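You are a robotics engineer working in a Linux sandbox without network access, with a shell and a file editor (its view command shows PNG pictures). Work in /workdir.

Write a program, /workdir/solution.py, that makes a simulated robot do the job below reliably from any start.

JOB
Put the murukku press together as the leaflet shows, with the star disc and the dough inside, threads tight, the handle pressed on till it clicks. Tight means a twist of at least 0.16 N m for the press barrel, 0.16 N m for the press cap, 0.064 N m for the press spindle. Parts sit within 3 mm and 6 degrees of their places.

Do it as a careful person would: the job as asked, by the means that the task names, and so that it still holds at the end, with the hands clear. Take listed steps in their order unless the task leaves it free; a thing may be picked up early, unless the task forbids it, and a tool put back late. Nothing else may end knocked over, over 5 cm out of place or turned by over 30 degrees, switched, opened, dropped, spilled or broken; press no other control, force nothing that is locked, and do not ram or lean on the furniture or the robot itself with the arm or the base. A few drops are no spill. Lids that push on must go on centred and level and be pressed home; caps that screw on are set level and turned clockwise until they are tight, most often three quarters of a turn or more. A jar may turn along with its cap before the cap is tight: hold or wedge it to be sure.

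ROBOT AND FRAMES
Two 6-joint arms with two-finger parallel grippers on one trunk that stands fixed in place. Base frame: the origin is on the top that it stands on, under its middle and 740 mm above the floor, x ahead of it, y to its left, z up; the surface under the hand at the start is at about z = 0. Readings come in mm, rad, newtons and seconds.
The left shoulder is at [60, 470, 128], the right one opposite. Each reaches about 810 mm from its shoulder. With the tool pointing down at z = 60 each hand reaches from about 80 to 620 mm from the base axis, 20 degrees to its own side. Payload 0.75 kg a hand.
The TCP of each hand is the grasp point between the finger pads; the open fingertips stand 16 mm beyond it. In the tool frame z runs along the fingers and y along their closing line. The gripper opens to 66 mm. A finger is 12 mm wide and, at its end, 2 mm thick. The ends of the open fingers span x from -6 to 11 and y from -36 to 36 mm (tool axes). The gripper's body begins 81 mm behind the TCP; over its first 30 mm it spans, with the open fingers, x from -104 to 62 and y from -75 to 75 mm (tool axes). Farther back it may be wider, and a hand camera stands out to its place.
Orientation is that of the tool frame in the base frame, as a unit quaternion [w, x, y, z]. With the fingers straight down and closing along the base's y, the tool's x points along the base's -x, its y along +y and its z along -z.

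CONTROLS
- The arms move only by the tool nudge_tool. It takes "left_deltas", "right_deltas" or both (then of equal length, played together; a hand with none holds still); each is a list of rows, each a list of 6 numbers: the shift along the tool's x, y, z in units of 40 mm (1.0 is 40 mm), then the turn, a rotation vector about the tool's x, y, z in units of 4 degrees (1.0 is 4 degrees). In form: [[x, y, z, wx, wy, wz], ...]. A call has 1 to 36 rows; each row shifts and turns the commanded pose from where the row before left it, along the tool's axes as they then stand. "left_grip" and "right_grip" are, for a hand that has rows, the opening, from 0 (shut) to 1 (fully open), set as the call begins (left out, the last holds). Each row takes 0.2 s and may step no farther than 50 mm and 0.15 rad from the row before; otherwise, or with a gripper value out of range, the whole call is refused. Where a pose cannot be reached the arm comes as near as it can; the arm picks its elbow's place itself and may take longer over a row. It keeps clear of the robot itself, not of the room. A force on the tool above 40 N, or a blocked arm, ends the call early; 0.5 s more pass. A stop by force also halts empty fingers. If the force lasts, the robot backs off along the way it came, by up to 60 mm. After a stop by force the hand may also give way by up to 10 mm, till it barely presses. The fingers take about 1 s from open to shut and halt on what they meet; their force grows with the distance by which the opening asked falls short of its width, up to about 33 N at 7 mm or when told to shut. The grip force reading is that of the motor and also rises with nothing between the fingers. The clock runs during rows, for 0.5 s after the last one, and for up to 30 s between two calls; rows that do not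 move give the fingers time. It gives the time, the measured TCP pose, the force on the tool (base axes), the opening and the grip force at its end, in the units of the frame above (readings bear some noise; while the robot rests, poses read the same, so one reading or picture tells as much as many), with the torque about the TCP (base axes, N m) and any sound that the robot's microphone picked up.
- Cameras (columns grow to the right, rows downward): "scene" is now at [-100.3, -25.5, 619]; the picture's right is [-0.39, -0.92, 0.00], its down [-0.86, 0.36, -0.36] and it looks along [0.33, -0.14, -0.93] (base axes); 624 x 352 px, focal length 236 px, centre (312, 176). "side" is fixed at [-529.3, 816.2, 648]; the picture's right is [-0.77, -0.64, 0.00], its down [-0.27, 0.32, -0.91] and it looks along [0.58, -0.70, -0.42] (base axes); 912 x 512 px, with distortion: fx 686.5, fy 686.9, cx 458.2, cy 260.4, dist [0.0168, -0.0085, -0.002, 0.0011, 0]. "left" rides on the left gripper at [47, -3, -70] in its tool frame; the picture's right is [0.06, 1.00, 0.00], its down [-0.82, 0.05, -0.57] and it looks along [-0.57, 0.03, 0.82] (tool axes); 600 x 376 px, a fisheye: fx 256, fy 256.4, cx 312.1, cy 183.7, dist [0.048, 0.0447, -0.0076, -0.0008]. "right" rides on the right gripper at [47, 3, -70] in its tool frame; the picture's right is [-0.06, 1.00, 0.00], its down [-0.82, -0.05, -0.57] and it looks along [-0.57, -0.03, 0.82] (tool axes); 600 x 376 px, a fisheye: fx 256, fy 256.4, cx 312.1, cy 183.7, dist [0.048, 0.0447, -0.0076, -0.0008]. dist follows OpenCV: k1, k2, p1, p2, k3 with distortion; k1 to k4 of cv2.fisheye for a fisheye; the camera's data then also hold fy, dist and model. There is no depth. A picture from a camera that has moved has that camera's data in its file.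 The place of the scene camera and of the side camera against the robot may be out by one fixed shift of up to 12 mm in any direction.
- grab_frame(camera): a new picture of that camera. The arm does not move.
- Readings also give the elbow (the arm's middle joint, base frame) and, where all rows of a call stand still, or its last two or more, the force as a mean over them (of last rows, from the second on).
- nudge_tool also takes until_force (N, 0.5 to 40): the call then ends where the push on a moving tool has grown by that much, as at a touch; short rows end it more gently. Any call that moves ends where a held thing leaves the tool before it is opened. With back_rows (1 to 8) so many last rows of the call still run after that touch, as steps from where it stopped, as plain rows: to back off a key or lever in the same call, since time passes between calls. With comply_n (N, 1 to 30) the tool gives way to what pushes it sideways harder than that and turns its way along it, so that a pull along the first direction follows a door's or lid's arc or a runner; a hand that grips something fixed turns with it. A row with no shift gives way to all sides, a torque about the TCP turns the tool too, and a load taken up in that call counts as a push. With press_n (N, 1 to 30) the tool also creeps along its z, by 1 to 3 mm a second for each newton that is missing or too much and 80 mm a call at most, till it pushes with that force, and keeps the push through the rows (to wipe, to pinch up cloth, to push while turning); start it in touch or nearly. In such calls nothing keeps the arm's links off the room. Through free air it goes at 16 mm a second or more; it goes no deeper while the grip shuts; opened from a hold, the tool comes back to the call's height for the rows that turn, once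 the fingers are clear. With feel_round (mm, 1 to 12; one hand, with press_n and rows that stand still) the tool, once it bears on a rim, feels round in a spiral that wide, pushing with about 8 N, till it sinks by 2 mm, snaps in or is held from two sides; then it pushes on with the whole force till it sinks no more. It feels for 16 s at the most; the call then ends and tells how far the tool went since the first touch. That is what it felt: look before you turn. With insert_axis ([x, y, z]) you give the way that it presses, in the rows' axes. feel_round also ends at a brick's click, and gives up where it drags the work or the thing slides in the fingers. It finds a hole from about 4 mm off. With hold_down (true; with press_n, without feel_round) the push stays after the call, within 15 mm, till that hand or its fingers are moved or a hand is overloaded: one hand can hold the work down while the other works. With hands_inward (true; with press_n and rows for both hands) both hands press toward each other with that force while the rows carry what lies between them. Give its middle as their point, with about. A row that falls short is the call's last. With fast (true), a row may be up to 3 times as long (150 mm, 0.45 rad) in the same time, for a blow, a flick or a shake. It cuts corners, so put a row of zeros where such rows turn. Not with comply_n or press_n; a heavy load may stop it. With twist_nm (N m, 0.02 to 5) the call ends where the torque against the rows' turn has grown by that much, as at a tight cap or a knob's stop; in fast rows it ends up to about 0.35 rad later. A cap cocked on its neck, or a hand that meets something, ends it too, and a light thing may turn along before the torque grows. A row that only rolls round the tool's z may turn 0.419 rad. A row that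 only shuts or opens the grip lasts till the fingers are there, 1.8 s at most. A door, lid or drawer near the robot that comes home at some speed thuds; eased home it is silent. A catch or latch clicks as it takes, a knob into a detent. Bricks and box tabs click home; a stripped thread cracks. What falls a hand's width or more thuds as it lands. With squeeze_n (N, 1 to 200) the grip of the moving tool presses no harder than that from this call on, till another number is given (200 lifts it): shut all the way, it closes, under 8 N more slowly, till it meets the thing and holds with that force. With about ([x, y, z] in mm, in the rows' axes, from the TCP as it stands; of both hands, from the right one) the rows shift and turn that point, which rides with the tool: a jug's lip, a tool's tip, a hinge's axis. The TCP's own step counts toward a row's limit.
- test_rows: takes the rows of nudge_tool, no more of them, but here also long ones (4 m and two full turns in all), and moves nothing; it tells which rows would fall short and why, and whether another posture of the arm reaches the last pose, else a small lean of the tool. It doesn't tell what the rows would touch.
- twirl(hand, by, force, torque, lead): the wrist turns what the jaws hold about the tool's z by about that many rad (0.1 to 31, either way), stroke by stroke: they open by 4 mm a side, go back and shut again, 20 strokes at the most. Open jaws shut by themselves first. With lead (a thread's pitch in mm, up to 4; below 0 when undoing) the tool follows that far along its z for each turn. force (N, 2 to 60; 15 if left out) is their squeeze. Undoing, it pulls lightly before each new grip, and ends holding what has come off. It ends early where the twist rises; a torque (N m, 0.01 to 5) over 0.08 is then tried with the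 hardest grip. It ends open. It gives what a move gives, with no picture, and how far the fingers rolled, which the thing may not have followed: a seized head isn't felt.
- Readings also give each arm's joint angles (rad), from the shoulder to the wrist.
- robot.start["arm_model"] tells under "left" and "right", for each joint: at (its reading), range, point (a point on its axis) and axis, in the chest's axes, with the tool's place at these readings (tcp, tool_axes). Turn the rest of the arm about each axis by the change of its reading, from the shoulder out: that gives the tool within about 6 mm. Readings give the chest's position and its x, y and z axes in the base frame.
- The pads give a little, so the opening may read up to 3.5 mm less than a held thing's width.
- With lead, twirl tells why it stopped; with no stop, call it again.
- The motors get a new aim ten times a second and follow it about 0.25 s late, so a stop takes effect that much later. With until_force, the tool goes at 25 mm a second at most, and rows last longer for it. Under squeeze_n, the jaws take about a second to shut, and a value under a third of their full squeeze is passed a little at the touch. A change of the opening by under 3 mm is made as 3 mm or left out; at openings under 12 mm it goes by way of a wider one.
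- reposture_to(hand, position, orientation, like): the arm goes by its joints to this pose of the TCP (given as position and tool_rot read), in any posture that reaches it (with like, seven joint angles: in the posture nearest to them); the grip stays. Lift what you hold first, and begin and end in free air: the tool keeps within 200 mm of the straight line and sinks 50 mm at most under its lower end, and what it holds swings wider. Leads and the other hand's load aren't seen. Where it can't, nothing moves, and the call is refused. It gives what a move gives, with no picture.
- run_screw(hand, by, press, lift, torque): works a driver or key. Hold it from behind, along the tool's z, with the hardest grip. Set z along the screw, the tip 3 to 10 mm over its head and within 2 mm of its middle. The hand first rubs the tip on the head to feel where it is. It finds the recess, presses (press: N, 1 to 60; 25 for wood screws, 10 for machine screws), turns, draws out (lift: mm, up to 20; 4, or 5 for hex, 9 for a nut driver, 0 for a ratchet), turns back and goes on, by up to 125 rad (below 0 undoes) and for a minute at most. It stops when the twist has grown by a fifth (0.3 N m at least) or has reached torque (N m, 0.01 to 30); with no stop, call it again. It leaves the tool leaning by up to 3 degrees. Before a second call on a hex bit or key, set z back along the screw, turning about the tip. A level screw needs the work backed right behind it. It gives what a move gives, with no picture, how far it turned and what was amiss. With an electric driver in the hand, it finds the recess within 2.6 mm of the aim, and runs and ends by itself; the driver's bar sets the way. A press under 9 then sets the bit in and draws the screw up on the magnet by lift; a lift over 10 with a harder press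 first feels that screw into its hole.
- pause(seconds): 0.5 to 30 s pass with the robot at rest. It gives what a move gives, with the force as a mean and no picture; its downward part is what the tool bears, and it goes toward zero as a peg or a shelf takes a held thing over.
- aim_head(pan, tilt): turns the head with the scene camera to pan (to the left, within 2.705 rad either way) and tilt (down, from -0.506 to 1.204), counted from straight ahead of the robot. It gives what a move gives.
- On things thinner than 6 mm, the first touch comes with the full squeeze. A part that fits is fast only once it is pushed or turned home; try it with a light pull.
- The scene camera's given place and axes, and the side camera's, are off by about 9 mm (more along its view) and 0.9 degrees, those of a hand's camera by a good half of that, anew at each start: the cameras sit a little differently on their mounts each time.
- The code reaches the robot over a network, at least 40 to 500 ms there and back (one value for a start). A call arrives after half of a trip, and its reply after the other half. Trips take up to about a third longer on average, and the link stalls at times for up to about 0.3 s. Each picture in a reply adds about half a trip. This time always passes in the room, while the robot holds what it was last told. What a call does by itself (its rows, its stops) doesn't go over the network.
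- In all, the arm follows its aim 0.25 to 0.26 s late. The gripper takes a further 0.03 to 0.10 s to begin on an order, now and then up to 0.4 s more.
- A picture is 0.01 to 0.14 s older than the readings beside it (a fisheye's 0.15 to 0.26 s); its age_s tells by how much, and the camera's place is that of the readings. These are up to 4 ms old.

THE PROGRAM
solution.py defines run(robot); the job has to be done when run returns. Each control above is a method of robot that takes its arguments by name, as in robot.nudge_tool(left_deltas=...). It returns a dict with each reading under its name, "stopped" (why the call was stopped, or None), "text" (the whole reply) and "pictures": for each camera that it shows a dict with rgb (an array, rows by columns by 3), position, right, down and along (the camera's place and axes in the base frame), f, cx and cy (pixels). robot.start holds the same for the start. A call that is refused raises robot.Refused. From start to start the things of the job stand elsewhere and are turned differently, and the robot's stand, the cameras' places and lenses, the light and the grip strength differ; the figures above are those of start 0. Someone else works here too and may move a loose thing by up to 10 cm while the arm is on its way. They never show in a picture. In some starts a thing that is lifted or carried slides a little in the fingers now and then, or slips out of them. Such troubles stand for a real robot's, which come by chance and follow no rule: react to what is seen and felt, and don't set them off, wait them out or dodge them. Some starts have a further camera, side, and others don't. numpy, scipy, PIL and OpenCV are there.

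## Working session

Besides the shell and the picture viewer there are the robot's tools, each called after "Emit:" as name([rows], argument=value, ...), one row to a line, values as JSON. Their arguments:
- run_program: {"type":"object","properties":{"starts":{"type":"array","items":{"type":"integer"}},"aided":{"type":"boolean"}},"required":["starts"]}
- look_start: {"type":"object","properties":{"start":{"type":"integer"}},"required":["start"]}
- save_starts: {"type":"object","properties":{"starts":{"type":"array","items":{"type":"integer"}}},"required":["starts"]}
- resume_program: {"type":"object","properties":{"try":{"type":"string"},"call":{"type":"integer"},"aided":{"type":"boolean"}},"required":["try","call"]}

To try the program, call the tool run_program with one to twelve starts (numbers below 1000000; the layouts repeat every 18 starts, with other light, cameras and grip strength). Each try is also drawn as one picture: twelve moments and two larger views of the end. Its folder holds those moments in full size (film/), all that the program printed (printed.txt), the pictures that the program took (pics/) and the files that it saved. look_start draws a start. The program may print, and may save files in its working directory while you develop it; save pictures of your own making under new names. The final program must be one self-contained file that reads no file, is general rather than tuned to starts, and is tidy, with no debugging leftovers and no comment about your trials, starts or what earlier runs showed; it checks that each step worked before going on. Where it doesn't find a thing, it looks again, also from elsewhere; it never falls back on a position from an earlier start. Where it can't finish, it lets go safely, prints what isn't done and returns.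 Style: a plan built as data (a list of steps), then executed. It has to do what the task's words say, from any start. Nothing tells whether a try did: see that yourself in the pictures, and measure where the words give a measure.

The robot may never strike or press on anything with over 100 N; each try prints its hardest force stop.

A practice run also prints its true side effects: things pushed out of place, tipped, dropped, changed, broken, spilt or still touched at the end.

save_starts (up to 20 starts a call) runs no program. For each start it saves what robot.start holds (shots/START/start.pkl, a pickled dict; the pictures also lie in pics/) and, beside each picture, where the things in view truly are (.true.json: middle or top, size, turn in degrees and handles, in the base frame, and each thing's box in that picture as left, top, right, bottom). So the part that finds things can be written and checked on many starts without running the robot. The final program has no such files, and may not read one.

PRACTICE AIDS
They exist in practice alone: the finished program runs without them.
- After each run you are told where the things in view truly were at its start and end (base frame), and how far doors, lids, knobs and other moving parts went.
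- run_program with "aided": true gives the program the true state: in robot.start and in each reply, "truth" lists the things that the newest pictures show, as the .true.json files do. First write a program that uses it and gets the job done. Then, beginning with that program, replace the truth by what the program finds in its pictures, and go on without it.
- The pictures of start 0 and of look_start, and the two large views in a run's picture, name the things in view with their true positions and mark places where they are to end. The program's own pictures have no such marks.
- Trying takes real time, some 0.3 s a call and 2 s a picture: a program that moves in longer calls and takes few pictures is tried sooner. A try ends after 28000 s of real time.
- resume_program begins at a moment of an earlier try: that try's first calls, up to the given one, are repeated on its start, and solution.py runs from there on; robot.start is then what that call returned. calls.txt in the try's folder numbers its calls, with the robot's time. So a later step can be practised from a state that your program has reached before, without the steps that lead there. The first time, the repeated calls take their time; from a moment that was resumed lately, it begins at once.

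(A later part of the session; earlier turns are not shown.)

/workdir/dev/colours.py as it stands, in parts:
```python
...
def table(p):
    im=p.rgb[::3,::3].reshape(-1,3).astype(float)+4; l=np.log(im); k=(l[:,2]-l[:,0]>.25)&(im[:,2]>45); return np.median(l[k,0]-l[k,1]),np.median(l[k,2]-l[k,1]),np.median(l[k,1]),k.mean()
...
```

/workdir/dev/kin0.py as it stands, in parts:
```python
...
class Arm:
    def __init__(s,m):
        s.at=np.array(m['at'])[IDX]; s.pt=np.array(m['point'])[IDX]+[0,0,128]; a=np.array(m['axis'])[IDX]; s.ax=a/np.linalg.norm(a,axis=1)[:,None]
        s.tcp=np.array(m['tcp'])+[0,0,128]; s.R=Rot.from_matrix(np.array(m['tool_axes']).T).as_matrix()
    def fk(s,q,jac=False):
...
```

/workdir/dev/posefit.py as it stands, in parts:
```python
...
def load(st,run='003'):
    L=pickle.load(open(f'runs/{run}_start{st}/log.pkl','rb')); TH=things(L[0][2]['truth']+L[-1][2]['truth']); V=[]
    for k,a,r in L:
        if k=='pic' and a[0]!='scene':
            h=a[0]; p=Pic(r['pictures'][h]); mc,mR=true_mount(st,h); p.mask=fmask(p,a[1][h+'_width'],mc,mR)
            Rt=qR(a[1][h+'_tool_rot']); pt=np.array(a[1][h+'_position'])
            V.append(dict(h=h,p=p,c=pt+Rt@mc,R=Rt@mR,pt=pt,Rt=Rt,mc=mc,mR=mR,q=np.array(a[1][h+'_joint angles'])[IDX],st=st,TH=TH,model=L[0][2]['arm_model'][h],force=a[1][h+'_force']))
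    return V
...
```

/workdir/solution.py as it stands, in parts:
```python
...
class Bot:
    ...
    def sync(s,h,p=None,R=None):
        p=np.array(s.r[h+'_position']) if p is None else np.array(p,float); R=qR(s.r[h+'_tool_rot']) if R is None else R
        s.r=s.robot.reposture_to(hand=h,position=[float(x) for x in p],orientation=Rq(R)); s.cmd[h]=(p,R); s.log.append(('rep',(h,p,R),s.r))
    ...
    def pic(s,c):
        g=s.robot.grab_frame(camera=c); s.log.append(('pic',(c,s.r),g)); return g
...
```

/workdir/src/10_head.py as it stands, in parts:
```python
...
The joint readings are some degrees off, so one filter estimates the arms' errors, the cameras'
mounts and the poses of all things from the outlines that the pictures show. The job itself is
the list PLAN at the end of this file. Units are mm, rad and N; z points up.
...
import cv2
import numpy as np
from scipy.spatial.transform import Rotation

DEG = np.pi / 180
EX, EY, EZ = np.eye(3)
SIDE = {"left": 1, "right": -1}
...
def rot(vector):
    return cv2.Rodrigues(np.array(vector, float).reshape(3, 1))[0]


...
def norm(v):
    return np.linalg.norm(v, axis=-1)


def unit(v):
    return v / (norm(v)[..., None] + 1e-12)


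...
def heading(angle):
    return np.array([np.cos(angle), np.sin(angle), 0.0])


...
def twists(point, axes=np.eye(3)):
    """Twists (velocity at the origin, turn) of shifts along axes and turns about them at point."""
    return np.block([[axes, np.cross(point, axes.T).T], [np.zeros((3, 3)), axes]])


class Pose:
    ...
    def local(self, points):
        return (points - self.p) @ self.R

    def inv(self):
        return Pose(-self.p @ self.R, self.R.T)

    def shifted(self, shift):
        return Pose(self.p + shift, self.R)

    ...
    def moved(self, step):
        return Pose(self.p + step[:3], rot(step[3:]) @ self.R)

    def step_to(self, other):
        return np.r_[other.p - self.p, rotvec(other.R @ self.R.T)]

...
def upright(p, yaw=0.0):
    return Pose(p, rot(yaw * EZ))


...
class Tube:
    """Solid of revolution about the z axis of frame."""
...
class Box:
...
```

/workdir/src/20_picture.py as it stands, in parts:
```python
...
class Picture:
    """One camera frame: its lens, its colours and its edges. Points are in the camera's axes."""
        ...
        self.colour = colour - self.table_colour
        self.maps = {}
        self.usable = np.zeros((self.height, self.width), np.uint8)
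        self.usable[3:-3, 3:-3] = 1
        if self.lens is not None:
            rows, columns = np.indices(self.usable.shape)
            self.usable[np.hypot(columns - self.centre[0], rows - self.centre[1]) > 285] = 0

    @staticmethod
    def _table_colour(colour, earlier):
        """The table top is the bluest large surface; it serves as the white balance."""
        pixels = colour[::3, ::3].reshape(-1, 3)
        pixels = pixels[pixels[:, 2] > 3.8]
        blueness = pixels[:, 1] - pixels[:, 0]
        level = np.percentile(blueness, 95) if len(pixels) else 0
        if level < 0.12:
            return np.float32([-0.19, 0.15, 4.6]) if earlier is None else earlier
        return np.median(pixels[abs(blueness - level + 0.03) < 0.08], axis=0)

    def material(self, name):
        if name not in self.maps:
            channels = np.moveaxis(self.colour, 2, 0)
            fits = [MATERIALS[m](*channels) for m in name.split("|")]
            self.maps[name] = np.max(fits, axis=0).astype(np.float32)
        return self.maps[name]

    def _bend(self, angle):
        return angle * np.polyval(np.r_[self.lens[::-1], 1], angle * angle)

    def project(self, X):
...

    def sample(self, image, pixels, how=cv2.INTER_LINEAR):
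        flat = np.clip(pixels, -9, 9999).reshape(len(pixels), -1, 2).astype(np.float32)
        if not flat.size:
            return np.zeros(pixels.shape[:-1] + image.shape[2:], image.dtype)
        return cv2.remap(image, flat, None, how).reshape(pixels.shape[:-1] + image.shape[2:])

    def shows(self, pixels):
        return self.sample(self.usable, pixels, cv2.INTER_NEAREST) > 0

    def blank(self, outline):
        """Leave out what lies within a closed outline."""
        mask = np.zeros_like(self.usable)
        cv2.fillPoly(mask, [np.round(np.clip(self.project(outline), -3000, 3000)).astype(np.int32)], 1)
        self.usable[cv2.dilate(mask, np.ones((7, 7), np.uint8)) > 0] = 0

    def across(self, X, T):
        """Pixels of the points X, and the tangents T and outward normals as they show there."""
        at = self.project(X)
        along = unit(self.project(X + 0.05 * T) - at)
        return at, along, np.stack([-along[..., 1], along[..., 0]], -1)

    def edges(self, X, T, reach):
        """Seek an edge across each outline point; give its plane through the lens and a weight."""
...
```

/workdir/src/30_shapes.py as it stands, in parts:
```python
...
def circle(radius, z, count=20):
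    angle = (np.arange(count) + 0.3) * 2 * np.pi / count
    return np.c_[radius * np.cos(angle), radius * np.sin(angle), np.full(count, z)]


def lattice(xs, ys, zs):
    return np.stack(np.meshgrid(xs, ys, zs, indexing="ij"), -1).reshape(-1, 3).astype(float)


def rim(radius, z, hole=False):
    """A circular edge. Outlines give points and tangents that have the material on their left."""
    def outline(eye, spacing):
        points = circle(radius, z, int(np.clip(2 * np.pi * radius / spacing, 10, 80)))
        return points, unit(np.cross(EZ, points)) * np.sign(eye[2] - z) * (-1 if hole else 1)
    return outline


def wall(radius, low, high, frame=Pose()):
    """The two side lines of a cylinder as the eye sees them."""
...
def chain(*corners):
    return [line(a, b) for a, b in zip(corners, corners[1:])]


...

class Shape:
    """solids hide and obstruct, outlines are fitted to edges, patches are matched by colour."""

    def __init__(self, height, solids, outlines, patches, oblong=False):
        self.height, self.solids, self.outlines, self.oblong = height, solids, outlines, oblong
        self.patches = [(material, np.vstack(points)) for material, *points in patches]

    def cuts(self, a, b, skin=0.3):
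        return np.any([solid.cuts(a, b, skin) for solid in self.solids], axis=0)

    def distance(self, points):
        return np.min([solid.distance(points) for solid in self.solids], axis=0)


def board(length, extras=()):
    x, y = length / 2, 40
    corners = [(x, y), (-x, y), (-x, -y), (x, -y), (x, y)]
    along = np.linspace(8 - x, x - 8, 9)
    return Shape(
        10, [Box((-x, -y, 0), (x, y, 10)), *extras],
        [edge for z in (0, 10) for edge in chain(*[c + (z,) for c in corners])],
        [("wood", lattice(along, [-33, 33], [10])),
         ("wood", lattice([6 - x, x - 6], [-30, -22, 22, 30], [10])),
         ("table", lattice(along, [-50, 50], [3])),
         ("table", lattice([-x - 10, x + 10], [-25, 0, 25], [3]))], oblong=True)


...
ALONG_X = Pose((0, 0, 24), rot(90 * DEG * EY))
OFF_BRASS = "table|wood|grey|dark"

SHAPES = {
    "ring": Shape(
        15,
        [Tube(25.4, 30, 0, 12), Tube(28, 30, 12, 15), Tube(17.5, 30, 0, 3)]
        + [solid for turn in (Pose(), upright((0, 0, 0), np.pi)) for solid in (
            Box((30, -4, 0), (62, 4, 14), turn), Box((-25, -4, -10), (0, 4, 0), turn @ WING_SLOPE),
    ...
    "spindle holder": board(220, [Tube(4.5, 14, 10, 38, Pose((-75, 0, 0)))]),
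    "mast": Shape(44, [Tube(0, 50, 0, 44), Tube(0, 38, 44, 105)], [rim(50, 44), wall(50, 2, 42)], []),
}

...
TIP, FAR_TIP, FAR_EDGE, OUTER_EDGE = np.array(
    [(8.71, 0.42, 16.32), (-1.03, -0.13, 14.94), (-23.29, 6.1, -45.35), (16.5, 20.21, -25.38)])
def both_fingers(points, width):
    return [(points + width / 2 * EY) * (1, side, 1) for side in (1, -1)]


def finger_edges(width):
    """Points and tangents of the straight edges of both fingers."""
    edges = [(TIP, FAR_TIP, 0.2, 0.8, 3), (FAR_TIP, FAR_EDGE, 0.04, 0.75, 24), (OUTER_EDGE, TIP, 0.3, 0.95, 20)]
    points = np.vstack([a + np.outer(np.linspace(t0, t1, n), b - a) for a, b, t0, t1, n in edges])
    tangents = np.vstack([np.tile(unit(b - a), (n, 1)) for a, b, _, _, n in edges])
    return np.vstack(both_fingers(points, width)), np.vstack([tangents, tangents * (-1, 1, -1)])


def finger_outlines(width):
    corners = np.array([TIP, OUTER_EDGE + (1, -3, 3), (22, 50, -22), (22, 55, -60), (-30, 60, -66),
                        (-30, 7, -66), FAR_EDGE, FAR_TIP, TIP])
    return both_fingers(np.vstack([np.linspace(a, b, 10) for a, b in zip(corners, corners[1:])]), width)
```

View /workdir/v/a.png

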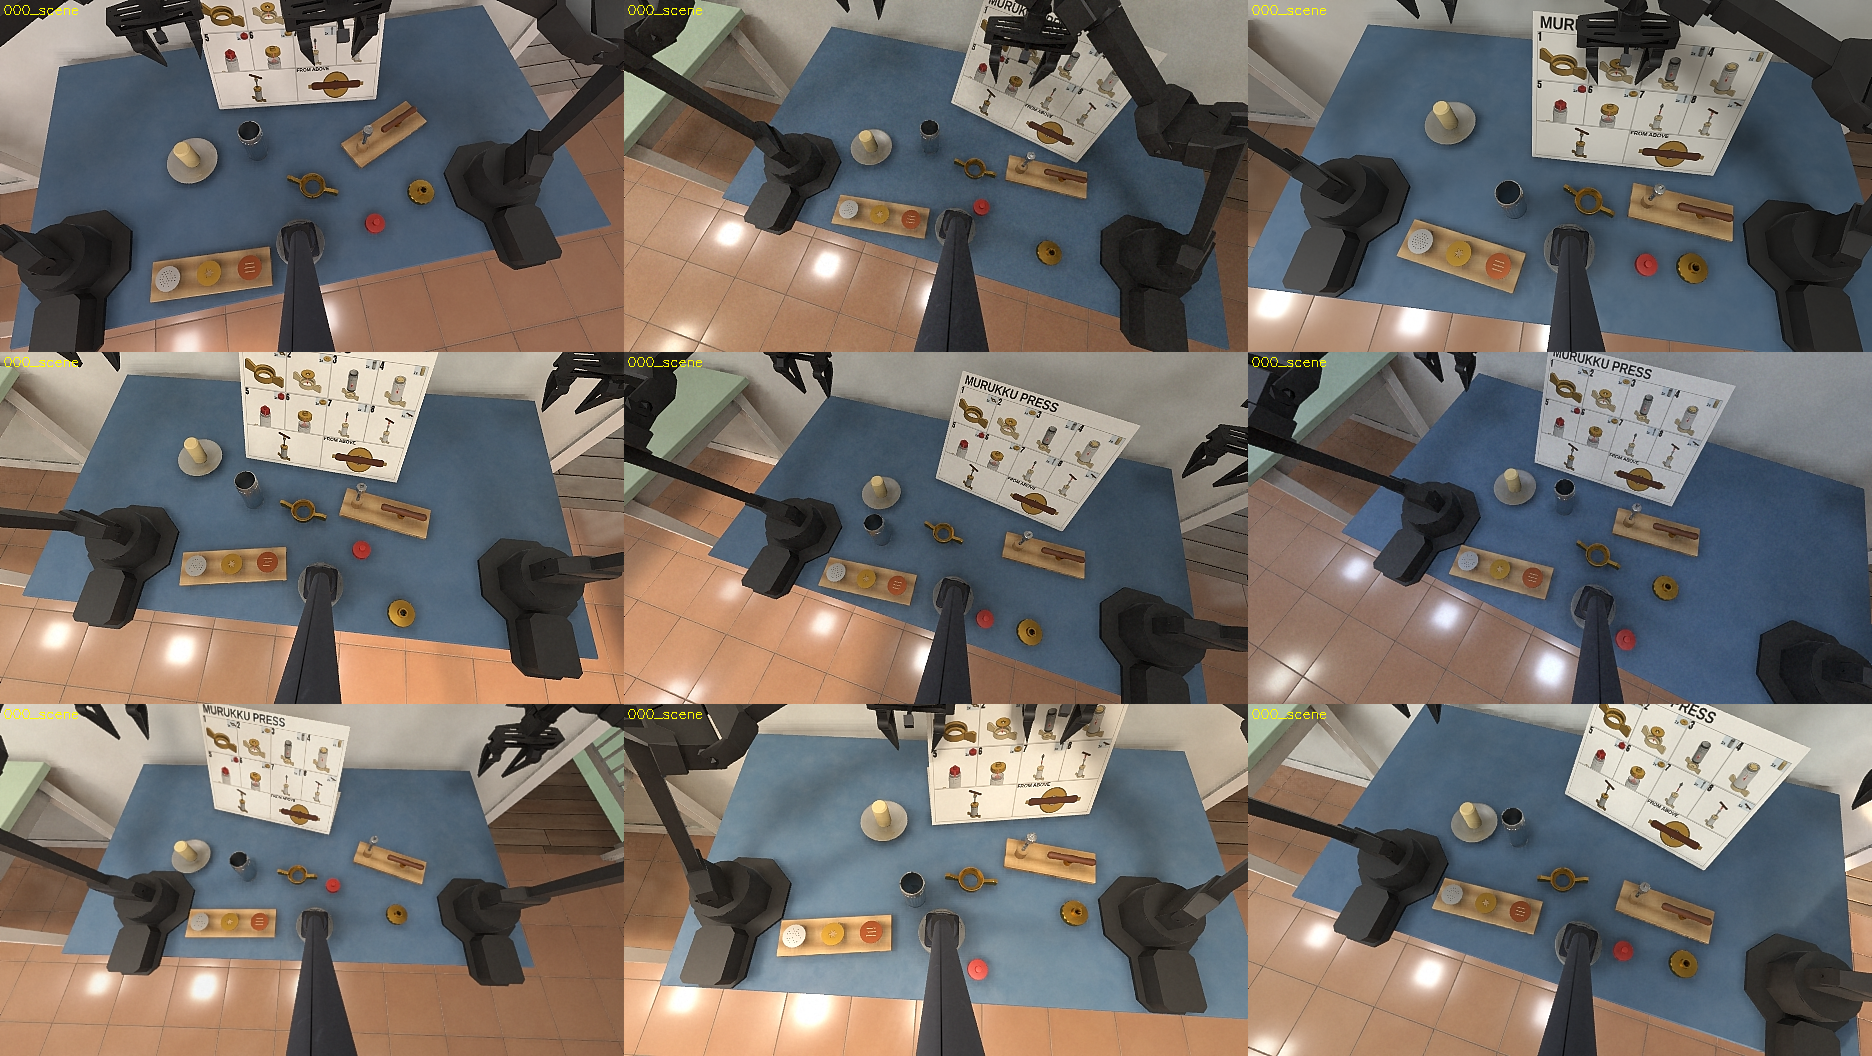

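```bash
cd /workdir && python3 - <<'E'
import re
s=open('src/10_head.py').read()
s=s.replace("import numpy as np\n","import numpy as np\nfrom scipy.linalg import block_diag\n")
open('src/10_head.py','w').write(s)

s=open('src/20_picture.py').read()
s=s.replace('''    def _bend(self, angle):
        return angle * np.polyval(np.r_[self.lens[::-1], 1], angle * angle)
''','''    def grain(self, blur):
        """The direction of the edges, as cosine and sine of twice the normal's angle."""
        if blur not in self.maps:
            dy, dx = np.gradient(self.tones, axis=(0, 1))
            grain = np.dstack([(dx * dx - dy * dy).sum(2), (2 * dx * dy).sum(2)])
            grain = cv2.GaussianBlur(grain / (norm(grain)[..., None] + 25), (0, 0), blur)
            self.maps[blur] = grain * max(1, blur / 2)
        return self.maps[blur]

    def _bend(self, angle):
        k, square = self.lens, angle * angle
        return angle * (1 + square * (k[0] + square * (k[1] + square * (k[2] + square * k[3]))))
''')
open('src/20_picture.py','w').write(s)

s=open('src/30_shapes.py').read()
a=s.index('class Shape:'); b=s.index('def board(')
s=s[:a]+'''class Shape:
    """Solids hide and obstruct, outlines are fitted to edges, patches are matched by colour.

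    Patches off the solids tell what lies round the thing where it first stands.
    """

    def __init__(self, height, solids, outlines=(), patches=(), period=None):
        self.height, self.solids, self.outlines, self.period = height, solids, outlines, period
        self.patches = [(material, np.vstack(points)) for material, *points in patches]
        self.own = [patch for patch in self.patches if self.distance(patch[1]).mean() < 1.5]

    def cuts(self, a, b, skin=0.3):
        return np.any([solid.cuts(a, b, skin) for solid in self.solids], axis=0)

    def distance(self, points):
        return np.min([solid.distance(points) for solid in self.solids], axis=0)


'''+s[b:]
s=s.replace("oblong=True","period=np.pi")
s=s.replace('''    "mast": Shape(44, [Tube(0, 50, 0, 44), Tube(0, 38, 44, 105)], [rim(50, 44), wall(50, 2, 42)], []),
''','''    "leaflet": Shape(
        0, [Box((0, -210, 0), (5, 210, 310), LEAFLET_FACE), Box((0, -210, 0), (190, 210, 4))], [],
        [("white", LEAFLET_FACE @ lattice([-1], np.linspace(-196, 196, 11), [14])),
         ("table", lattice([-14], np.linspace(-196, 196, 11), [0])),
         ("white", LEAFLET_FACE @ lattice([-1], [-196, 196], [14, 40, 70, 100])),
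         ("table|dark", LEAFLET_FACE @ lattice([-1], [-228, 228], [10, 30, 55, 80]))], period=2 * np.pi),
''')
s=s.replace('OFF_BRASS =','LEAFLET_FACE = Pose((0, 0, 0), rot(31 * DEG * EY))\nOFF_BRASS =')
s=s.replace('''    "mast"''','XX')
a=s.index('def finger_edges'); b=s.index('def finger_outlines')
s=s[:a]+'''def open_fingers(width):
    """The fingers as the camera on the same hand sees them."""
    corners = TIP + 0.7 * (OUTER_EDGE - TIP), TIP, FAR_TIP, FAR_TIP + 0.75 * (FAR_EDGE - FAR_TIP)
    one, other = both_fingers(np.array(corners), width)
    inside = np.vstack([np.linspace(TIP + (-4, 1, -6), FAR_EDGE + (4, 2, 12), 10),
                        np.linspace(TIP + (0, 1, -10), OUTER_EDGE + (-2, -5, 10), 8)])
    beside = np.vstack([np.linspace(FAR_TIP + (-3, -3, 0), FAR_EDGE + (0, -6, 15), 10),
                        np.linspace(TIP + (0, 3, 3), OUTER_EDGE + (-1, -2, 14), 8)])
    return Shape(0, [Box((0, 0, -90), (1, 1, -89))], chain(*one) + chain(*other[::-1]),
                 [("dark", *both_fingers(inside, width)), ("lit", *both_fingers(beside, width))])


'''+s[b:]
s+='''

def hand_shape(width):
    """The gripper in the tool's axes, with the camera block on its -x side."""
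    def finger(x0, x1, y0, y1, z0, z1):
        return [Box((x0, width / 2 + y0, z0), (x1, width / 2 + y1, z1)),
                Box((x0, -width / 2 - y1, z0), (x1, -width / 2 - y0, z1))]
    return Shape(0, finger(-5, 11, 0, 6, 2, 16) + finger(-10, 14, 0, 13, -12, 2) + finger(-16, 17, 0, 21, -27, -12)
                 + finger(-24, 20, 4, 32, -50, -27) + finger(-27, 20, 6, 42, -81, -50)
                 + [Box((-35, -75, -112), (25, 75, -81)), Box((-110, -22, -145), (-20, 22, -95)),
                    Box((25, -16, -100), (62, 16, -64)), Box((-32, -34, -235), (32, 34, -112))])


MAST = Shape(0, [Tube(0, 50, 0, 44), Tube(0, 38, 44, 105),
                 Box((-19, -19, -10), (19, 19, 520), Pose((-15, 0, 105), rot(-18.2 * DEG * EY)))])
'''
open('src/30_shapes.py','w').write(s)
E
cat > src/40_belief.py <<'E'
# ---------------------------------------------------------------------------------------------
# Estimation
# ---------------------------------------------------------------------------------------------

def spread(across, height=None, tilt=0.0, yaw=None):
    """Standard deviations of a pose, from mm and degrees."""
    height, yaw = across if height is None else height, tilt if yaw is None else yaw
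    return np.array([across, across, height, tilt * DEG, tilt * DEG, yaw * DEG])


class Belief:
    """Mean and covariance of all that is estimated. It also serves as the frame of the table."""

    pose = Pose()

    def __init__(self):
        self.x, self.P = np.zeros(0), np.zeros((0, 0))

    def add(self, sigma):
        self.x = np.r_[self.x, np.zeros(len(sigma))]
        self.P = block_diag(self.P, np.diag(np.square(sigma)))
        return slice(len(self.x) - len(sigma), len(self.x))

    def jacobian(self):
        return np.zeros((6, len(self.x)))

    def update(self, evidence, prior=None):
        """Kalman step from a prior; each item is (Jacobian, information, gradient) at the present mean."""
        x, P = prior or (self.x, self.P)
        information, pull = np.zeros_like(P), np.zeros_like(x)
        for J, N, gradient in evidence:
            information += J.T @ N @ J
            pull += J.T @ (N @ J @ (self.x - x) - gradient)
        P = np.linalg.solve(np.eye(len(x)) + P @ information, P)
        self.x, self.P = x + P @ pull, (P + P.T) / 2


class Frame:
    """An estimated pose: a small correction of a base pose, in the axes of a parent frame."""

    def __init__(self, belief, base=None, sigma=np.zeros(6), parent=None):
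        self.belief, self.block = belief, belief.add(sigma)
        self.base, self.parent = base, parent or belief

    @property
    def own(self):
        return self.base.moved(self.belief.x[self.block])

    @property
    def pose(self):
        return self.parent.pose @ self.own

    def jacobian(self):
        J, parent = self.parent.jacobian(), self.parent.pose
        J[:, self.block] += twists(parent @ self.own.p, parent.R)
        return J

    def relative(self, other):
        """Jacobian of this frame's motion against another, in this frame's axes."""
        pose = self.pose
        return np.linalg.solve(twists(pose.p, pose.R), self.jacobian() - other.jacobian())

    def fade(self, keep, sigma):
        belief = self.belief
        belief.x[self.block] *= keep
        belief.P[self.block] *= keep
        belief.P[:, self.block] *= keep
        belief.P[self.block, self.block] += np.diag(np.square(sigma))

    def put(self, base, sigma, parent=None):
        self.base, self.parent = base, parent or self.belief
        self.fade(0, sigma)

    def loosen(self, sigma, about=(0, 0, 0)):
        """Add doubt in this frame's axes; the turns are about its point given by about."""
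        own = self.own
        G = np.linalg.solve(twists(own.p), twists(own @ about, own.R))
        self.belief.P[self.block, self.block] += G @ np.diag(np.square(sigma)) @ G.T

    def attach(self, parent):
        """Hang this frame on another one without changing what is known of it."""
        belief, pose = self.belief, self.pose
        F = np.eye(len(belief.x))
        F[self.block] = np.linalg.solve(twists(pose.p, parent.pose.R), self.jacobian() - parent.jacobian())
        belief.P = F @ belief.P @ F.T
        belief.x[self.block] = 0
        self.base, self.parent = parent.pose.inv() @ pose, parent

    def observe(self, other, pose, sigma):
        """Take in that this frame has the given pose in the other; sigma is in its own axes."""
        error = (other.pose @ pose).step_to(self.pose).reshape(2, 3) @ self.pose.R
        N = np.diag(1 / np.square(sigma))
        self.belief.update([(self.relative(other), N, N @ error.ravel())])


class Thing(Frame):
    def __init__(self, belief, name, shape):
        super().__init__(belief)
        self.name, self.shape = name, shape
        self.as_found = True    # what lies round it still looks as its shape tells
        self.visible = True     # not shut away in the press

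    @property
    def top(self):
        return self.pose @ (self.shape.height * EZ)


class Sight:
    """What one picture should show of one thing. Points are in the thing's axes."""

    def __init__(self, thing, picture, camera, blockers, pose=None):
        self.thing, self.picture, self.camera = thing, picture, camera
        shape, pose = thing.shape, pose or thing.pose
        self.view = camera.pose.inv() @ pose
        eye, middle = self.view.inv().p, shape.height / 2 * EZ
        self.pixel = norm(eye - middle) / picture.focal[0]
        outlines = [outline(eye, 3 * self.pixel) for outline in shape.outlines] + [(np.zeros((0, 3)),) * 2]
        X, T = (np.vstack(part) for part in zip(*outlines))
        patches = shape.patches if thing.as_found else shape.own
        points = np.vstack([X] + [p for _, p in patches])
        seen = picture.shows(picture.project(self.view @ points))
        if seen.any():
            seen &= ~shape.cuts(points, eye[None])
            for other, at in blockers:
                if other is not shape:
                    into = at.inv() @ pose
                    seen &= ~other.cuts(into @ points, (into @ eye)[None])
        seen_X, *seen_patches = np.split(seen, np.cumsum([len(X)] + [len(p) for _, p in patches])[:-1])
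        self.patches = [(m, p[s]) for (m, p), s in zip(patches, seen_patches) if s.sum() >= 3]
        self.coverage = np.concatenate(seen_patches[:max(len(shape.own), 1)]).mean()
        outward = unit(np.cross(X - eye, T)) * self.pixel
        free = [~shape.cuts(2 * (X + d * outward) - eye, eye[None], 0) for d in (0.8, 3, -3)]
        seen_X &= free[0] | ~(free[1] | free[2])
        self.X, self.T = X[seen_X], T[seen_X]
        self.fitting = 0.0

    def _pixels(self, points, steps):
        turns = self.view.R @ Rotation.from_rotvec(steps[:, 3:]).as_matrix()
        return self.picture.project(points @ turns.transpose(0, 2, 1) + (self.view @ steps[:, :3])[:, None])

    def colour_match(self, steps=np.zeros((1, 6))):
        """From 0 to 1, for each of some steps away from the expected pose."""
        picture = self.picture
        shares = [picture.sample(picture.material(material), self._pixels(points, steps)).mean(1)
                  for material, points in self.patches] or [np.zeros(len(steps))]
        return np.exp(np.log(0.05 + 0.95 * np.array(shares)).mean(0))

    def edge_match(self, steps=np.zeros((1, 6)), blur=1):
        if len(self.X) < 8:
            return np.zeros(len(steps))
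        some = slice(None, None, 1 + len(self.X) // 70)
        x, y = self.picture.across(self.view @ self.X[some], self.T[some] @ self.view.R.T)[2].T
        grain = self.picture.sample(self.picture.grain(blur), self._pixels(self.X[some], steps))
        return np.clip(grain[..., 0] * (x * x - y * y) + grain[..., 1] * 2 * x * y, -0.2, 1).mean(1)

    def search(self, covariance):
        """The step within a covariance that matches best, by rounds of ever closer sampling."""
        random = np.random.default_rng(0)
        values, axes = np.linalg.eigh(covariance)
        root = (axes * np.sqrt(np.maximum(values, 0))).T
        probes = self.patches[0][1]
        width = norm(norm(self._pixels(probes, root) - self._pixels(probes, 0 * root)).mean(1))
        best, scale = np.zeros((1, 6)), 1.4
        while True:
            count = 900 if scale > 1 else 300
            draws = best[random.integers(len(best), size=count)] + scale * random.normal(size=(count, 6))
            draws = np.vstack([best, draws])
            blur = 1 if scale * width < 5 else 2 if scale * width < 12 else 4
            merit = (self.colour_match(draws @ root) + self.edge_match(draws @ root, blur)
                     - 0.006 * (draws ** 2).sum(1))
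            best = draws[np.argsort(-merit)[:12]]
            if scale * width < 1.2:
                return best[0] @ root
            scale *= 0.55

    def _evidence(self, X, planes, weights, soft=np.inf):
        view = self.camera.pose.inv() @ self.thing.pose
        points, normals = view @ X, planes @ view.R
        gain = self.picture.focal[0] / norm(points)
        miss = (planes * points).sum(1) * gain
        weights = weights / (1 + (miss / soft) ** 2) ** 2
        A = np.c_[normals * gain[:, None], np.cross(X, normals) * gain[:, None], np.ones(len(X))]
        N, gradient = A.T @ (A * weights[:, None]), A.T @ (miss * weights)
        # Flaws of the shape and the edges' bias limit what a single picture can tell.
        limit = np.eye(7) + N * np.r_[spread(0.15 * self.pixel + 0.05, tilt=0.3), 0.3] ** 2
        N, gradient = np.linalg.solve(limit, N), np.linalg.solve(limit, gradient)
        return (self.thing.relative(self.camera), N[:6, :6], gradient[:6]), miss

    def rough_evidence(self, step):
        """That the thing shows, within a few pixels, as it would after this step."""
        X = np.vstack([self.X, self.patches[0][1]])
        X = X[np.linspace(0, len(X) - 1, 12).astype(int)]
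        rays = self.view @ (Pose().moved(step) @ X)
        planes = np.vstack([unit(np.cross(rays, axis)) for axis in (EX, EY)])
        return self._evidence(np.vstack([X, X]), planes, np.full(len(planes), 1 / 9))[0]

    def edge_evidence(self, reach):
        self.view = self.camera.pose.inv() @ self.thing.pose
        planes, weights = self.picture.edges(self.view @ self.X, self.T @ self.view.R.T, reach)
        evidence, miss = self._evidence(self.X, planes, weights, soft=0.7 * reach)
        self.fitting = np.mean((abs(miss) < 1) * weights)
        return evidence
E
cat > src/50_world.py <<'E'
class Links:
    """The chain of one arm, with estimated errors of its joint readings and of its base."""

    JOINTS = [0, 1, 3, 4, 5, 6]

    def __init__(self, belief, model, chest):
        self.belief = belief
        self.block = belief.add(np.r_[np.array([1.5, 0.9, 0.9, 3, 2.2, 2.4]) * DEG, 6, 6, 6])
        self.zero, self.limits, points, axes = (np.array(model[key])[self.JOINTS]
                                                for key in ("at", "range", "point", "axis"))
        self.points, self.axes = points + chest, unit(axes)
        self.tool = Pose(model["tcp"] + chest, Rotation.from_matrix(np.transpose(model["tool_axes"])).as_matrix())
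        self.read = self.zero

    @property
    def offsets(self):
        return self.belief.x[self.block][:6]

    @property
    def shift(self):
        return self.belief.x[self.block][6:]

    def forward(self, angles):
        """The tool's pose, and a point on each joint's axis, and the axes, without any errors."""
        link, points, axes = Pose(), [], []
        for point, axis, angle in zip(self.points, self.axes, angles - self.zero):
            points.append(link @ point)
            axes.append(link.R @ axis)
            turn = rot(axis * angle)
            link = link @ Pose(point - turn @ point, turn)
        return link @ self.tool, np.array(points), np.array(axes)

    def rates(self, angles):
        tool, points, axes = self.forward(angles)
        return tool, np.vstack([np.cross(axes, tool.p - points).T, axes.T])

    def inverse(self, pose, angles):
        """Joint angles for a pose, near to the given ones; None if it is out of reach."""
        weights = np.repeat([1, 200], 3)
        for _ in range(40):
            tool, J = self.rates(angles)
            J, miss = J * weights[:, None], tool.step_to(pose) * weights
            if norm(miss) < 0.003:
                return angles
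            step = np.linalg.solve(J.T @ J + np.eye(6), J.T @ miss)
            angles = angles + step / max(1, abs(step).max() / 0.5)
        return None

    @property
    def pose(self):
        return self.forward(self.read + self.offsets)[0].shifted(self.shift)

    def jacobian(self):
        _, points, axes = self.forward(self.read + self.offsets)
        J = self.belief.jacobian()
        J[:, self.block] = np.c_[np.vstack([np.cross(points + self.shift, axes).T, axes.T]), np.eye(6, 3)]
        return J

    def body(self, angles):
        """Base, upper arm and forearm as solids in the base frame."""
        points = self.forward(angles)[1] + self.shift
        solids = [Tube(0, 105, 0, 25, Pose(points[0] * (1, 1, 0))), Tube(0, 70, 0, 150, Pose(points[0] * (1, 1, 0)))]
        for a, b in ((points[1], points[2]), (points[2], points[4])):
            turn = Rotation.align_vectors([b - a], [EZ])[0].as_matrix()
            solids.append(Tube(0, 40, -20, norm(b - a) + 20, Pose(a, turn)))
        return Shape(0, solids)


class Hand(Frame):
    """The tool's true frame. Its own correction is the play that differs from pose to pose."""

    PLAY = spread(0.9, tilt=0.25)

    def __init__(self, belief, side, start):
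        self.side = side
        self.links = Links(belief, start["arm_model"][side], np.array(start["chest position"]))
        super().__init__(belief, Pose(), self.PLAY, self.links)
        self.width, self.held = 66.0, None
        self.take_readings(start)
        mount = self.links.forward(self.links.read)[0].inv() @ Picture(side, start["pictures"][side]).given
        self.camera = Frame(belief, mount, spread(5, tilt=0.6), self)
        self.fingers = Thing(belief, "fingers", None)
        self.fingers.put(Pose(), spread(0.15), self)
        self.camera_checked = False

    def take_readings(self, reply):
        links = self.links
        w, x, y, z = reply[self.side + "_tool_rot"]
        read = Pose(reply[self.side + "_position"], Rotation.from_quat([x, y, z, w]).as_matrix())
        angles = np.array(reply[self.side + "_joint angles"])[links.JOINTS]
        # The position is given more finely than the joint angles.
        tool, J = links.rates(angles)
        weights = np.repeat([1 / 0.08, 1 / 0.0008], 3)
        J, miss = J * weights[:, None], tool.step_to(read) * weights
        angles = angles + np.linalg.solve(J.T @ J + np.eye(6) / 0.0004 ** 2, J.T @ miss)
        keep = np.exp(-max(norm(angles - links.read) - 0.003, 0) / 0.6)
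        self.fade(keep, self.PLAY * np.sqrt(1 - keep ** 2))
        links.read, self.width = angles, reply[self.side + "_width"]


class World:
    """Where everything is, as far as the pictures tell."""

    def __init__(self, start):
        self.belief = Belief()
        self.hands = {side: Hand(self.belief, side, start) for side in SIDE}
        self.scene = Frame(self.belief, Picture("scene", start["pictures"]["scene"]).given, spread(12, tilt=0.9))
        self.things = {name: Thing(self.belief, name, shape) for name, shape in SHAPES.items()}
        self.table_colours = {}

    def __getitem__(self, name):
        return self.things[name]

    def known(self):
        return [thing for thing in self.things.values() if thing.base]

    def camera(self, picture):
        return self.scene if picture.camera == "scene" else self.hands[picture.camera].camera

    def blockers(self, picture):
        blockers = [(thing.shape, thing.pose) for thing in self.known() if thing.visible] + [(MAST, Pose())]
        for hand in self.hands.values():
            blockers.append((hand.links.body(hand.links.read + hand.links.offsets), Pose()))
            if hand.side != picture.camera:
                blockers.append((hand_shape(hand.width), hand.pose))
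        return blockers

    def develop(self, camera, data):
        """Make a Picture; a hand's own fingers first tell how its camera sits, then are left out."""
        picture = Picture(camera, data, self.table_colours.get(camera))
        self.table_colours[camera] = picture.table_colour
        hand = self.hands.get(camera)
        if hand:
            if not hand.camera_checked and hand.width > 64 and not hand.held:
                hand.fingers.shape = open_fingers(hand.width)
                hand.camera_checked = bool(self.fit(picture, [hand.fingers], blockers=[]))
            for outline in finger_outlines(hand.width + 2 * bool(hand.held)):
                picture.blank(hand.camera.own.local(outline))
        return picture

    def fit(self, picture, things=None, blockers=None):
        """Correct the belief by a picture. Gives the things that it confirms."""
        belief, camera = self.belief, self.camera(picture)
        blockers = self.blockers(picture) if blockers is None else blockers
        prior = belief.x.copy(), belief.P.copy()
        things = things or [thing for thing in self.known() if thing.visible and thing.shape.outlines]
        sights = [Sight(thing, picture, camera, blockers) for thing in things]
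        sights = [sight for sight in sights if sight.coverage > 0.25 and len(sight.X) >= 10]
        self.expected = [sight.thing for sight in sights]
        found = []
        for thing in [sight.thing for sight in sorted(sights, key=lambda s: -s.coverage * len(s.X))]:
            sight = Sight(thing, picture, camera, blockers)
            if sight.coverage < 0.2:
                continue
            J = thing.relative(camera)
            step = sight.search(J @ belief.P @ J.T)
            if sight.colour_match(step[None]) + sight.edge_match(step[None]) > MATCH:
                belief.update([sight.rough_evidence(step)])
                found.append(thing)
        while True:
            sights = [Sight(thing, picture, camera, blockers) for thing in found]
            sights = [sight for sight in sights if len(sight.X) >= 10]
            for reach in (4, 3, 2, 2, 2):
                belief.update([sight.edge_evidence(reach) for sight in sights], prior)
            found = [sight.thing for sight in sights if sight.fitting > FITTING]
            if len(found) == len(sights):
                self.sights = sights
                return found

    def discover(self, name, picture, height=0.0, centre=(180, 0), reach=480, yaws=None):
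        """Seek a thing that stands upright somewhere round a centre. Tells if it was found."""
        thing, camera = self[name], self.camera(picture)
        shape, eye = thing.shape, camera.pose
        blockers = [b for b in self.blockers(picture) if b[0] is not shape]
        pitch = 3 + 3 * len(shape.patches[0][1]) * 0 + (shape.distance(np.array([[90.0, 0, 5], [5, 90, 5]])).min() < 5) * 4
        spots = lattice(*[np.arange(c - reach, c + reach, pitch) for c in centre[:2]], [height])
        spots = spots[(norm(spots[:, :2] - centre[:2]) < reach) & picture.shows(picture.project(eye.local(spots)))]
        if yaws is None:
            yaws = np.arange(0, shape.period, 10 * DEG) if shape.period else [0.0]
        candidates = []
        for yaw in yaws:
            left, merit = spots, np.zeros(len(spots))
            for material, points in shape.patches if thing.as_found else shape.own:
                points = points[::1 + len(points) // 9] @ rot(yaw * EZ).T
                pixels = picture.project(eye.local(left)[:, None] + points @ eye.R)
                merit = merit + picture.sample(picture.material(material), pixels).mean(1)
                keep = np.argsort(-merit)[:max(300, len(left) // 6)]
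                left, merit = left[keep], merit[keep]
            candidates += [(m, upright(p, yaw)) for m, p in zip(merit[:150], left)]
        tried, results = [], []
        doubt = spread(5, 1, 0.3, 6 if shape.period else 0)
        for _, pose in sorted(candidates, key=lambda c: -c[0]):
            if len(tried) < 6 and all(norm(pose.p - other) > 20 for other in tried):
                tried.append(pose.p)
                sight = Sight(thing, picture, camera, blockers, pose)
                if sight.coverage > 0.3:
                    step = sight.search(np.diag(doubt ** 2))
                    merit = (sight.colour_match(step[None]) + sight.edge_match(step[None]))[0]
                    results.append((merit, pose @ Pose().moved(step)))
        self.results = results
        if not results or max(r[0] for r in results) < (DISCOVER if shape.outlines else 0.5):
            return False
        pose = max(results, key=lambda r: r[0])[1]
        thing.put(upright((*pose.p[:2], height), pose.yaw), spread(40, 0.3, 0.2, 10 if shape.period else 0))
        thing.observe(camera, eye.inv() @ thing.pose, spread(4, 50, 30, 3))
        return True


MATCH, FITTING, DISCOVER = 0.8, 0.35, 0.9
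E
cat > build.py <<'E'
#!/usr/bin/env python3
"""build.py [dev-file ...]: concatenate src/*.py (and development add-ons) into solution.py"""
import sys,glob
parts=[open(f).read().strip('\n') for f in sorted(glob.glob('src/*.py'))+sys.argv[1:]]
open('solution.py','w').write('\n\n\n'.join(parts)+'\n')
E
chmod +x build.py
cat > dev/lib.py <<'E'
import glob,sys,pickle,json,time
for _f in sorted(glob.glob('/workdir/src/*.py')): exec(compile(open(_f).read(),_f,'exec'))
np.set_printoptions(precision=2,suppress=True,linewidth=170)
TN={'press foot ring':'ring','star disc':'disc','roll of dough':'dough','press piston':'piston','press barrel':'barrel','press cap':'cap','press spindle':'spindle','press handle':'handle','steel saucer':'saucer','spindle holder':'spindle holder','disc holder':'disc holder','murukku press leaflet':'leaflet'}
def truth(T):
    o={}
    for t in T:
        if t['name'] in TN:
            n=TN[t['name']]; p=np.array([*t['centre'][:2],t['foot_top_z'][0]]); y=t['yaw']*DEG
            if n=='leaflet': y+=np.pi/2; p=p-82*heading(y)
            o[n]=upright(p,y)
    return o
def start_truth(st):
    return truth([t for f in glob.glob(f'/workdir/shots/{st}/pics/*.true.json') for t in json.load(open(f))['things']])
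def draw(W,pic,sights=None,scale=2,patches=False):
    im=cv2.resize((255*(pic.rgb[...,::-1]/255.)**.75).astype(np.uint8),None,fx=scale,fy=scale,interpolation=cv2.INTER_CUBIC)
    for s in (W.sights if sights is None else sights):
        v=s.camera.pose.inv()@s.thing.pose
        for u in pic.project(v@s.X): cv2.circle(im,tuple(np.round((u+.5)*scale-.5).astype(int)),1,(0,255,0),-1)
        if patches:
            for k,(m,p) in enumerate(s.patches):
                for u in pic.project(v@p): cv2.circle(im,tuple(np.round((u+.5)*scale-.5).astype(int)),1,[(0,0,255),(255,0,255),(255,255,0),(0,255,255)][k%4],-1)
    return im
E
cat > dev/t_disc.py <<'E'
exec(open('/workdir/dev/lib.py').read())
H={'dough':5,'disc':26,'spindle':12,'handle':12}
for st in map(int,sys.argv[1:]) if sys.argv[1:] else range(18):
    S=pickle.load(open(f'shots/{st}/start.pkl','rb')); T=start_truth(st)
    W=World(S); pic=W.develop('scene',S['pictures']['scene']); t0=time.time(); o=[]
    for n in ['leaflet','disc holder','spindle holder','ring','cap','piston','barrel','dough','saucer','disc','spindle','handle']:
        k={}
        if n=='disc': k=dict(centre=W['disc holder'].pose.p,reach=110)
        if n in('spindle','handle'): k=dict(centre=W['spindle holder'].pose.p,reach=100)
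        if n=='saucer': k=dict(centre=W['dough'].pose.p,reach=40)
        if n=='leaflet': k=dict(yaws=np.arange(-60,61,6)*DEG)
        ok=W.discover(n,pic,H.get(n,0),**k); m=sorted([r[0] for r in W.results])[::-1]+[0,0]
        e=norm(W[n].pose.p-T[n].p) if ok and n in T else -1
        o.append(f"{n[:4]}{'H' if 'holder' in n else ''} {m[0]:.2f}/{m[1]:.2f} {e:.0f}"+('!!' if e>30 or not ok else ''))
    print(st,f'{time.time()-t0:.0f}s',' | '.join(o),flush=True)
E
python3 dev/t_disc.py
```

```text
Traceback (most recent call last):
  File "/workdir/dev/t_disc.py", line 12, in <module>
    ok=W.discover(n,pic,H.get(n,0),**k); m=sorted([r[0] for r in W.results])[::-1]+[0,0]
  File "/workdir/src/50_world.py", line 177, in discover
    spots = spots[(norm(spots[:, :2] - centre[:2]) < reach) & picture.shows(picture.project(eye.local(spots)))]
                                                              ~~~~~~~~~~~~~^^^^^^^^^^^^^^^^^^^^^^^^^^^^^^^^^^^
  File "/workdir/src/20_picture.py", line 108, in shows
    return self.sample(self.usable, pixels, cv2.INTER_NEAREST) > 0
           ~~~~~~~~~~~^^^^^^^^^^^^^^^^^^^^^^^^^^^^^^^^^^^^^^^^
  File "/workdir/src/20_picture.py", line 105, in sample
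    return cv2.remap(image, flat, None, how).reshape(pixels.shape[:-1] + image.shape[2:])
           ~~~~~~~~~^^^^^^^^^^^^^^^^^^^^^^^^
cv2.error: OpenCV(4.12.0) /io/opencv/modules/imgproc/src/imgwarp.cpp:1713: error: (-215:Assertion failed) dst.cols < SHRT_MAX && dst.rows < SHRT_MAX && src.cols < SHRT_MAX && src.rows < SHRT_MAX in function 'remap'
```

```bash
cd /workdir && python3 - <<'E'
s=open('src/20_picture.py').read()
a=s.index('    def sample('); b=s.index('    def shows(')
s=s[:a]+'''    @staticmethod
    def sample(image, pixels, how=cv2.INTER_LINEAR):
        count = pixels.size // 2
        sheet = np.zeros((count // 256 + 1, 256, 2), np.float32)
        sheet.reshape(-1, 2)[:count] = np.clip(pixels, -9, 9999).reshape(-1, 2)
        values = cv2.remap(image, sheet, None, how).reshape(-1, *image.shape[2:])
        return values[:count].reshape(pixels.shape[:-1] + image.shape[2:])

'''+s[b:]
open('src/20_picture.py','w').write(s)
E
export OMP_NUM_THREADS=1; python3 dev/t_disc.py
```

```text
0 2s leaf 1.00/1.00 28 | discH 1.90/1.42 16 | spinH 1.88/1.78 587!! | ring 1.59/1.00 13 | cap 1.74/1.74 12 | pist 1.68/0.00 13 | barr 1.54/0.92 15 | doug 1.61/1.61 16 | sauc 1.80/1.78 15 | disc 1.74/1.74 16 | spin 1.03/0.97 588!! | hand 0.91/0.83 551!!
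1 2s leaf 1.00/1.00 24 | discH 1.86/1.70 13 | spinH 1.85/1.85 17 | ring 1.61/1.00 15 | cap 1.72/1.71 17 | pist 1.75/1.74 15 | barr 1.53/0.90 17 | doug 1.59/1.57 19 | sauc 1.84/1.81 17 | disc 1.71/1.71 12 | spin 1.24/0.87 18 | hand 1.52/1.51 24
2 2s leaf 1.00/1.00 18 | discH 1.91/1.75 1 | spinH 1.85/1.84 10 | ring 1.65/1.03 5 | cap 1.69/1.69 7 | pist 1.76/0.00 6 | barr 1.58/0.86 5 | doug 1.60/1.60 5 | sauc 1.87/1.83 6 | disc 1.86/1.86 0 | spin 1.31/1.27 7 | hand 1.61/1.61 9
3 2s leaf 1.00/1.00 44!! | discH 1.86/1.52 -1 | spinH 1.82/1.82 527!! | ring 1.60/0.96 15 | cap 1.74/1.74 15 | pist 1.74/0.00 14 | barr 1.47/0.88 19 | doug 1.55/1.54 23 | sauc 1.84/1.81 21 | disc 1.80/1.80 13 | spin 0.85/0.82 -1!! | hand 0.93/0.87 532!!
4 2s leaf 1.00/1.00 18 | discH 1.89/0.98 5 | spinH 1.83/1.72 6 | ring 1.37/0.88 5 | cap 1.67/1.67 9 | pist 1.71/1.71 6 | barr 1.49/1.11 3 | doug 1.59/1.59 1 | sauc 1.82/1.80 1 | disc 1.67/1.66 4 | spin 1.24/1.22 7 | hand 1.33/1.32 10
5 2s leaf 1.00/1.00 26 | discH 1.38/1.09 -1 | spinH 1.81/1.78 3 | ring 1.40/0.89 3 | cap 1.69/1.68 6 | pist 1.70/1.68 3 | barr 1.48/0.75 6 | doug 1.60/1.59 14 | sauc 1.80/1.79 13 | disc 1.74/1.15 520!! | spin 1.22/0.81 6 | hand 1.49/1.49 6
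6 2s leaf 1.00/1.00 17 | discH 1.89/1.48 6 | spinH 1.81/1.81 8 | ring 1.55/0.91 4 | cap 1.68/1.68 9 | pist 1.70/1.68 7 | barr 1.47/1.20 4 | doug 1.55/1.55 4 | sauc 1.81/1.81 6 | disc 1.73/1.73 5 | spin 1.24/0.89 6 | hand 1.42/1.41 10
7 2s leaf 1.00/1.00 26 | discH 1.88/1.88 -1 | spinH 1.86/1.84 491!! | ring 1.66/0.91 10 | cap 1.75/1.75 11 | pist 1.75/0.00 10 | barr 1.59/0.90 9 | doug 1.63/1.62 10 | sauc 1.82/1.77 8 | disc 1.84/1.83 10 | spin 0.79/0.78 -1!! | hand 0.91/0.72 452!!
8 2s leaf 1.00/0.98 33!! | discH 1.88/0.87 10 | spinH 1.83/1.81 517!! | ring 1.49/0.90 11 | cap 1.67/1.67 10 | pist 1.72/1.72 8 | barr 1.48/0.85 12 | doug 1.60/1.60 13 | sauc 1.82/1.80 12 | disc 1.71/1.71 10 | spin 0.90/0.82 -1!! | hand 0.78/0.78 -1!!
9 2s leaf 1.00/1.00 21 | discH 1.93/1.91 2 | spinH 1.85/1.77 9 | ring 1.57/0.95 4 | cap 1.68/1.68 7 | pist 1.77/0.00 6 | barr 1.58/0.91 4 | doug 1.61/1.61 4 | sauc 1.84/1.83 4 | disc 1.73/1.73 1 | spin 1.19/0.85 6 | hand 1.59/1.57 8
10 2s leaf 1.00/1.00 -1 | discH 1.61/0.82 -1 | spinH 1.80/1.78 11 | ring 1.54/1.52 8 | cap 1.79/1.79 17 | pist 1.75/1.74 11 | barr 1.51/1.37 9 | doug 1.55/1.55 17 | sauc 1.77/1.72 14 | disc 1.73/1.72 16 | spin 1.20/0.83 7 | hand 1.56/1.55 10
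11 2s leaf 1.00/1.00 12 | discH 1.90/0.93 19 | spinH 1.86/1.80 553!! | ring 1.46/0.96 17 | cap 1.69/1.69 16 | pist 1.71/1.70 16 | barr 1.43/1.08 18 | doug 1.57/1.57 20 | sauc 1.81/1.78 18 | disc 1.67/1.66 17 | spin 0.96/0.93 525!! | hand 0.86/0.78 -1!!
12 2s leaf 1.00/1.00 20 | discH 1.89/1.78 7 | spinH 1.83/1.82 14 | ring 1.57/0.92 8 | cap 1.71/1.71 16 | pist 1.76/0.00 12 | barr 1.48/1.33 4 | doug 1.59/1.58 3 | sauc 1.82/1.82 2 | disc 1.69/1.69 6 | spin 1.27/0.85 13 | hand 1.50/1.46 17
13 2s leaf 1.00/1.00 23 | discH 1.87/1.51 -1 | spinH 1.79/1.79 3 | ring 1.56/0.91 6 | cap 1.78/1.77 6 | pist 1.71/1.62 6 | barr 1.51/1.50 8 | doug 1.61/1.60 7 | sauc 1.78/1.78 6 | disc 1.78/1.78 9 | spin 1.25/0.83 7 | hand 1.53/1.51 6
14 2s leaf 1.00/1.00 35!! | discH 1.89/1.50 10 | spinH 1.81/1.80 14 | ring 1.59/0.92 14 | cap 1.72/1.71 14 | pist 1.75/1.75 14 | barr 1.49/1.48 14 | doug 1.57/1.56 16 | sauc 1.83/1.78 15 | disc 1.75/1.74 10 | spin 1.28/0.81 14 | hand 1.51/1.50 17
15 2s leaf 1.00/1.00 10 | discH 1.89/1.89 -1 | spinH 1.83/1.82 -1 | ring 1.60/0.95 8 | cap 1.74/1.74 10 | pist 1.72/0.00 9 | barr 1.54/1.28 7 | doug 1.62/1.62 9 | sauc 1.80/1.77 10 | disc 1.78/1.78 8 | spin 1.27/1.25 7 | hand 1.53/1.53 7
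16 2s leaf 1.00/1.00 28 | discH 1.89/1.43 9 | spinH 1.75/1.75 544!! | ring 1.51/0.97 13 | cap 1.70/1.70 15 | pist 1.72/0.00 13 | barr 1.47/1.15 9 | doug 1.58/1.58 9 | sauc 1.80/1.79 8 | disc 1.73/1.73 8 | spin 0.87/0.85 -1!! | hand 0.84/0.83 -1!!
17 2s leaf 1.00/1.00 21 | discH 1.93/1.93 -1 | spinH 1.85/1.77 2 | ring 1.40/0.96 3 | cap 1.69/1.68 1 | pist 1.66/1.66 3 | barr 1.55/1.36 5 | doug 1.58/1.57 9 | sauc 1.75/1.72 7 | disc 1.76/1.75 4 | spin 1.26/1.25 3 | hand 1.51/1.48 5
```

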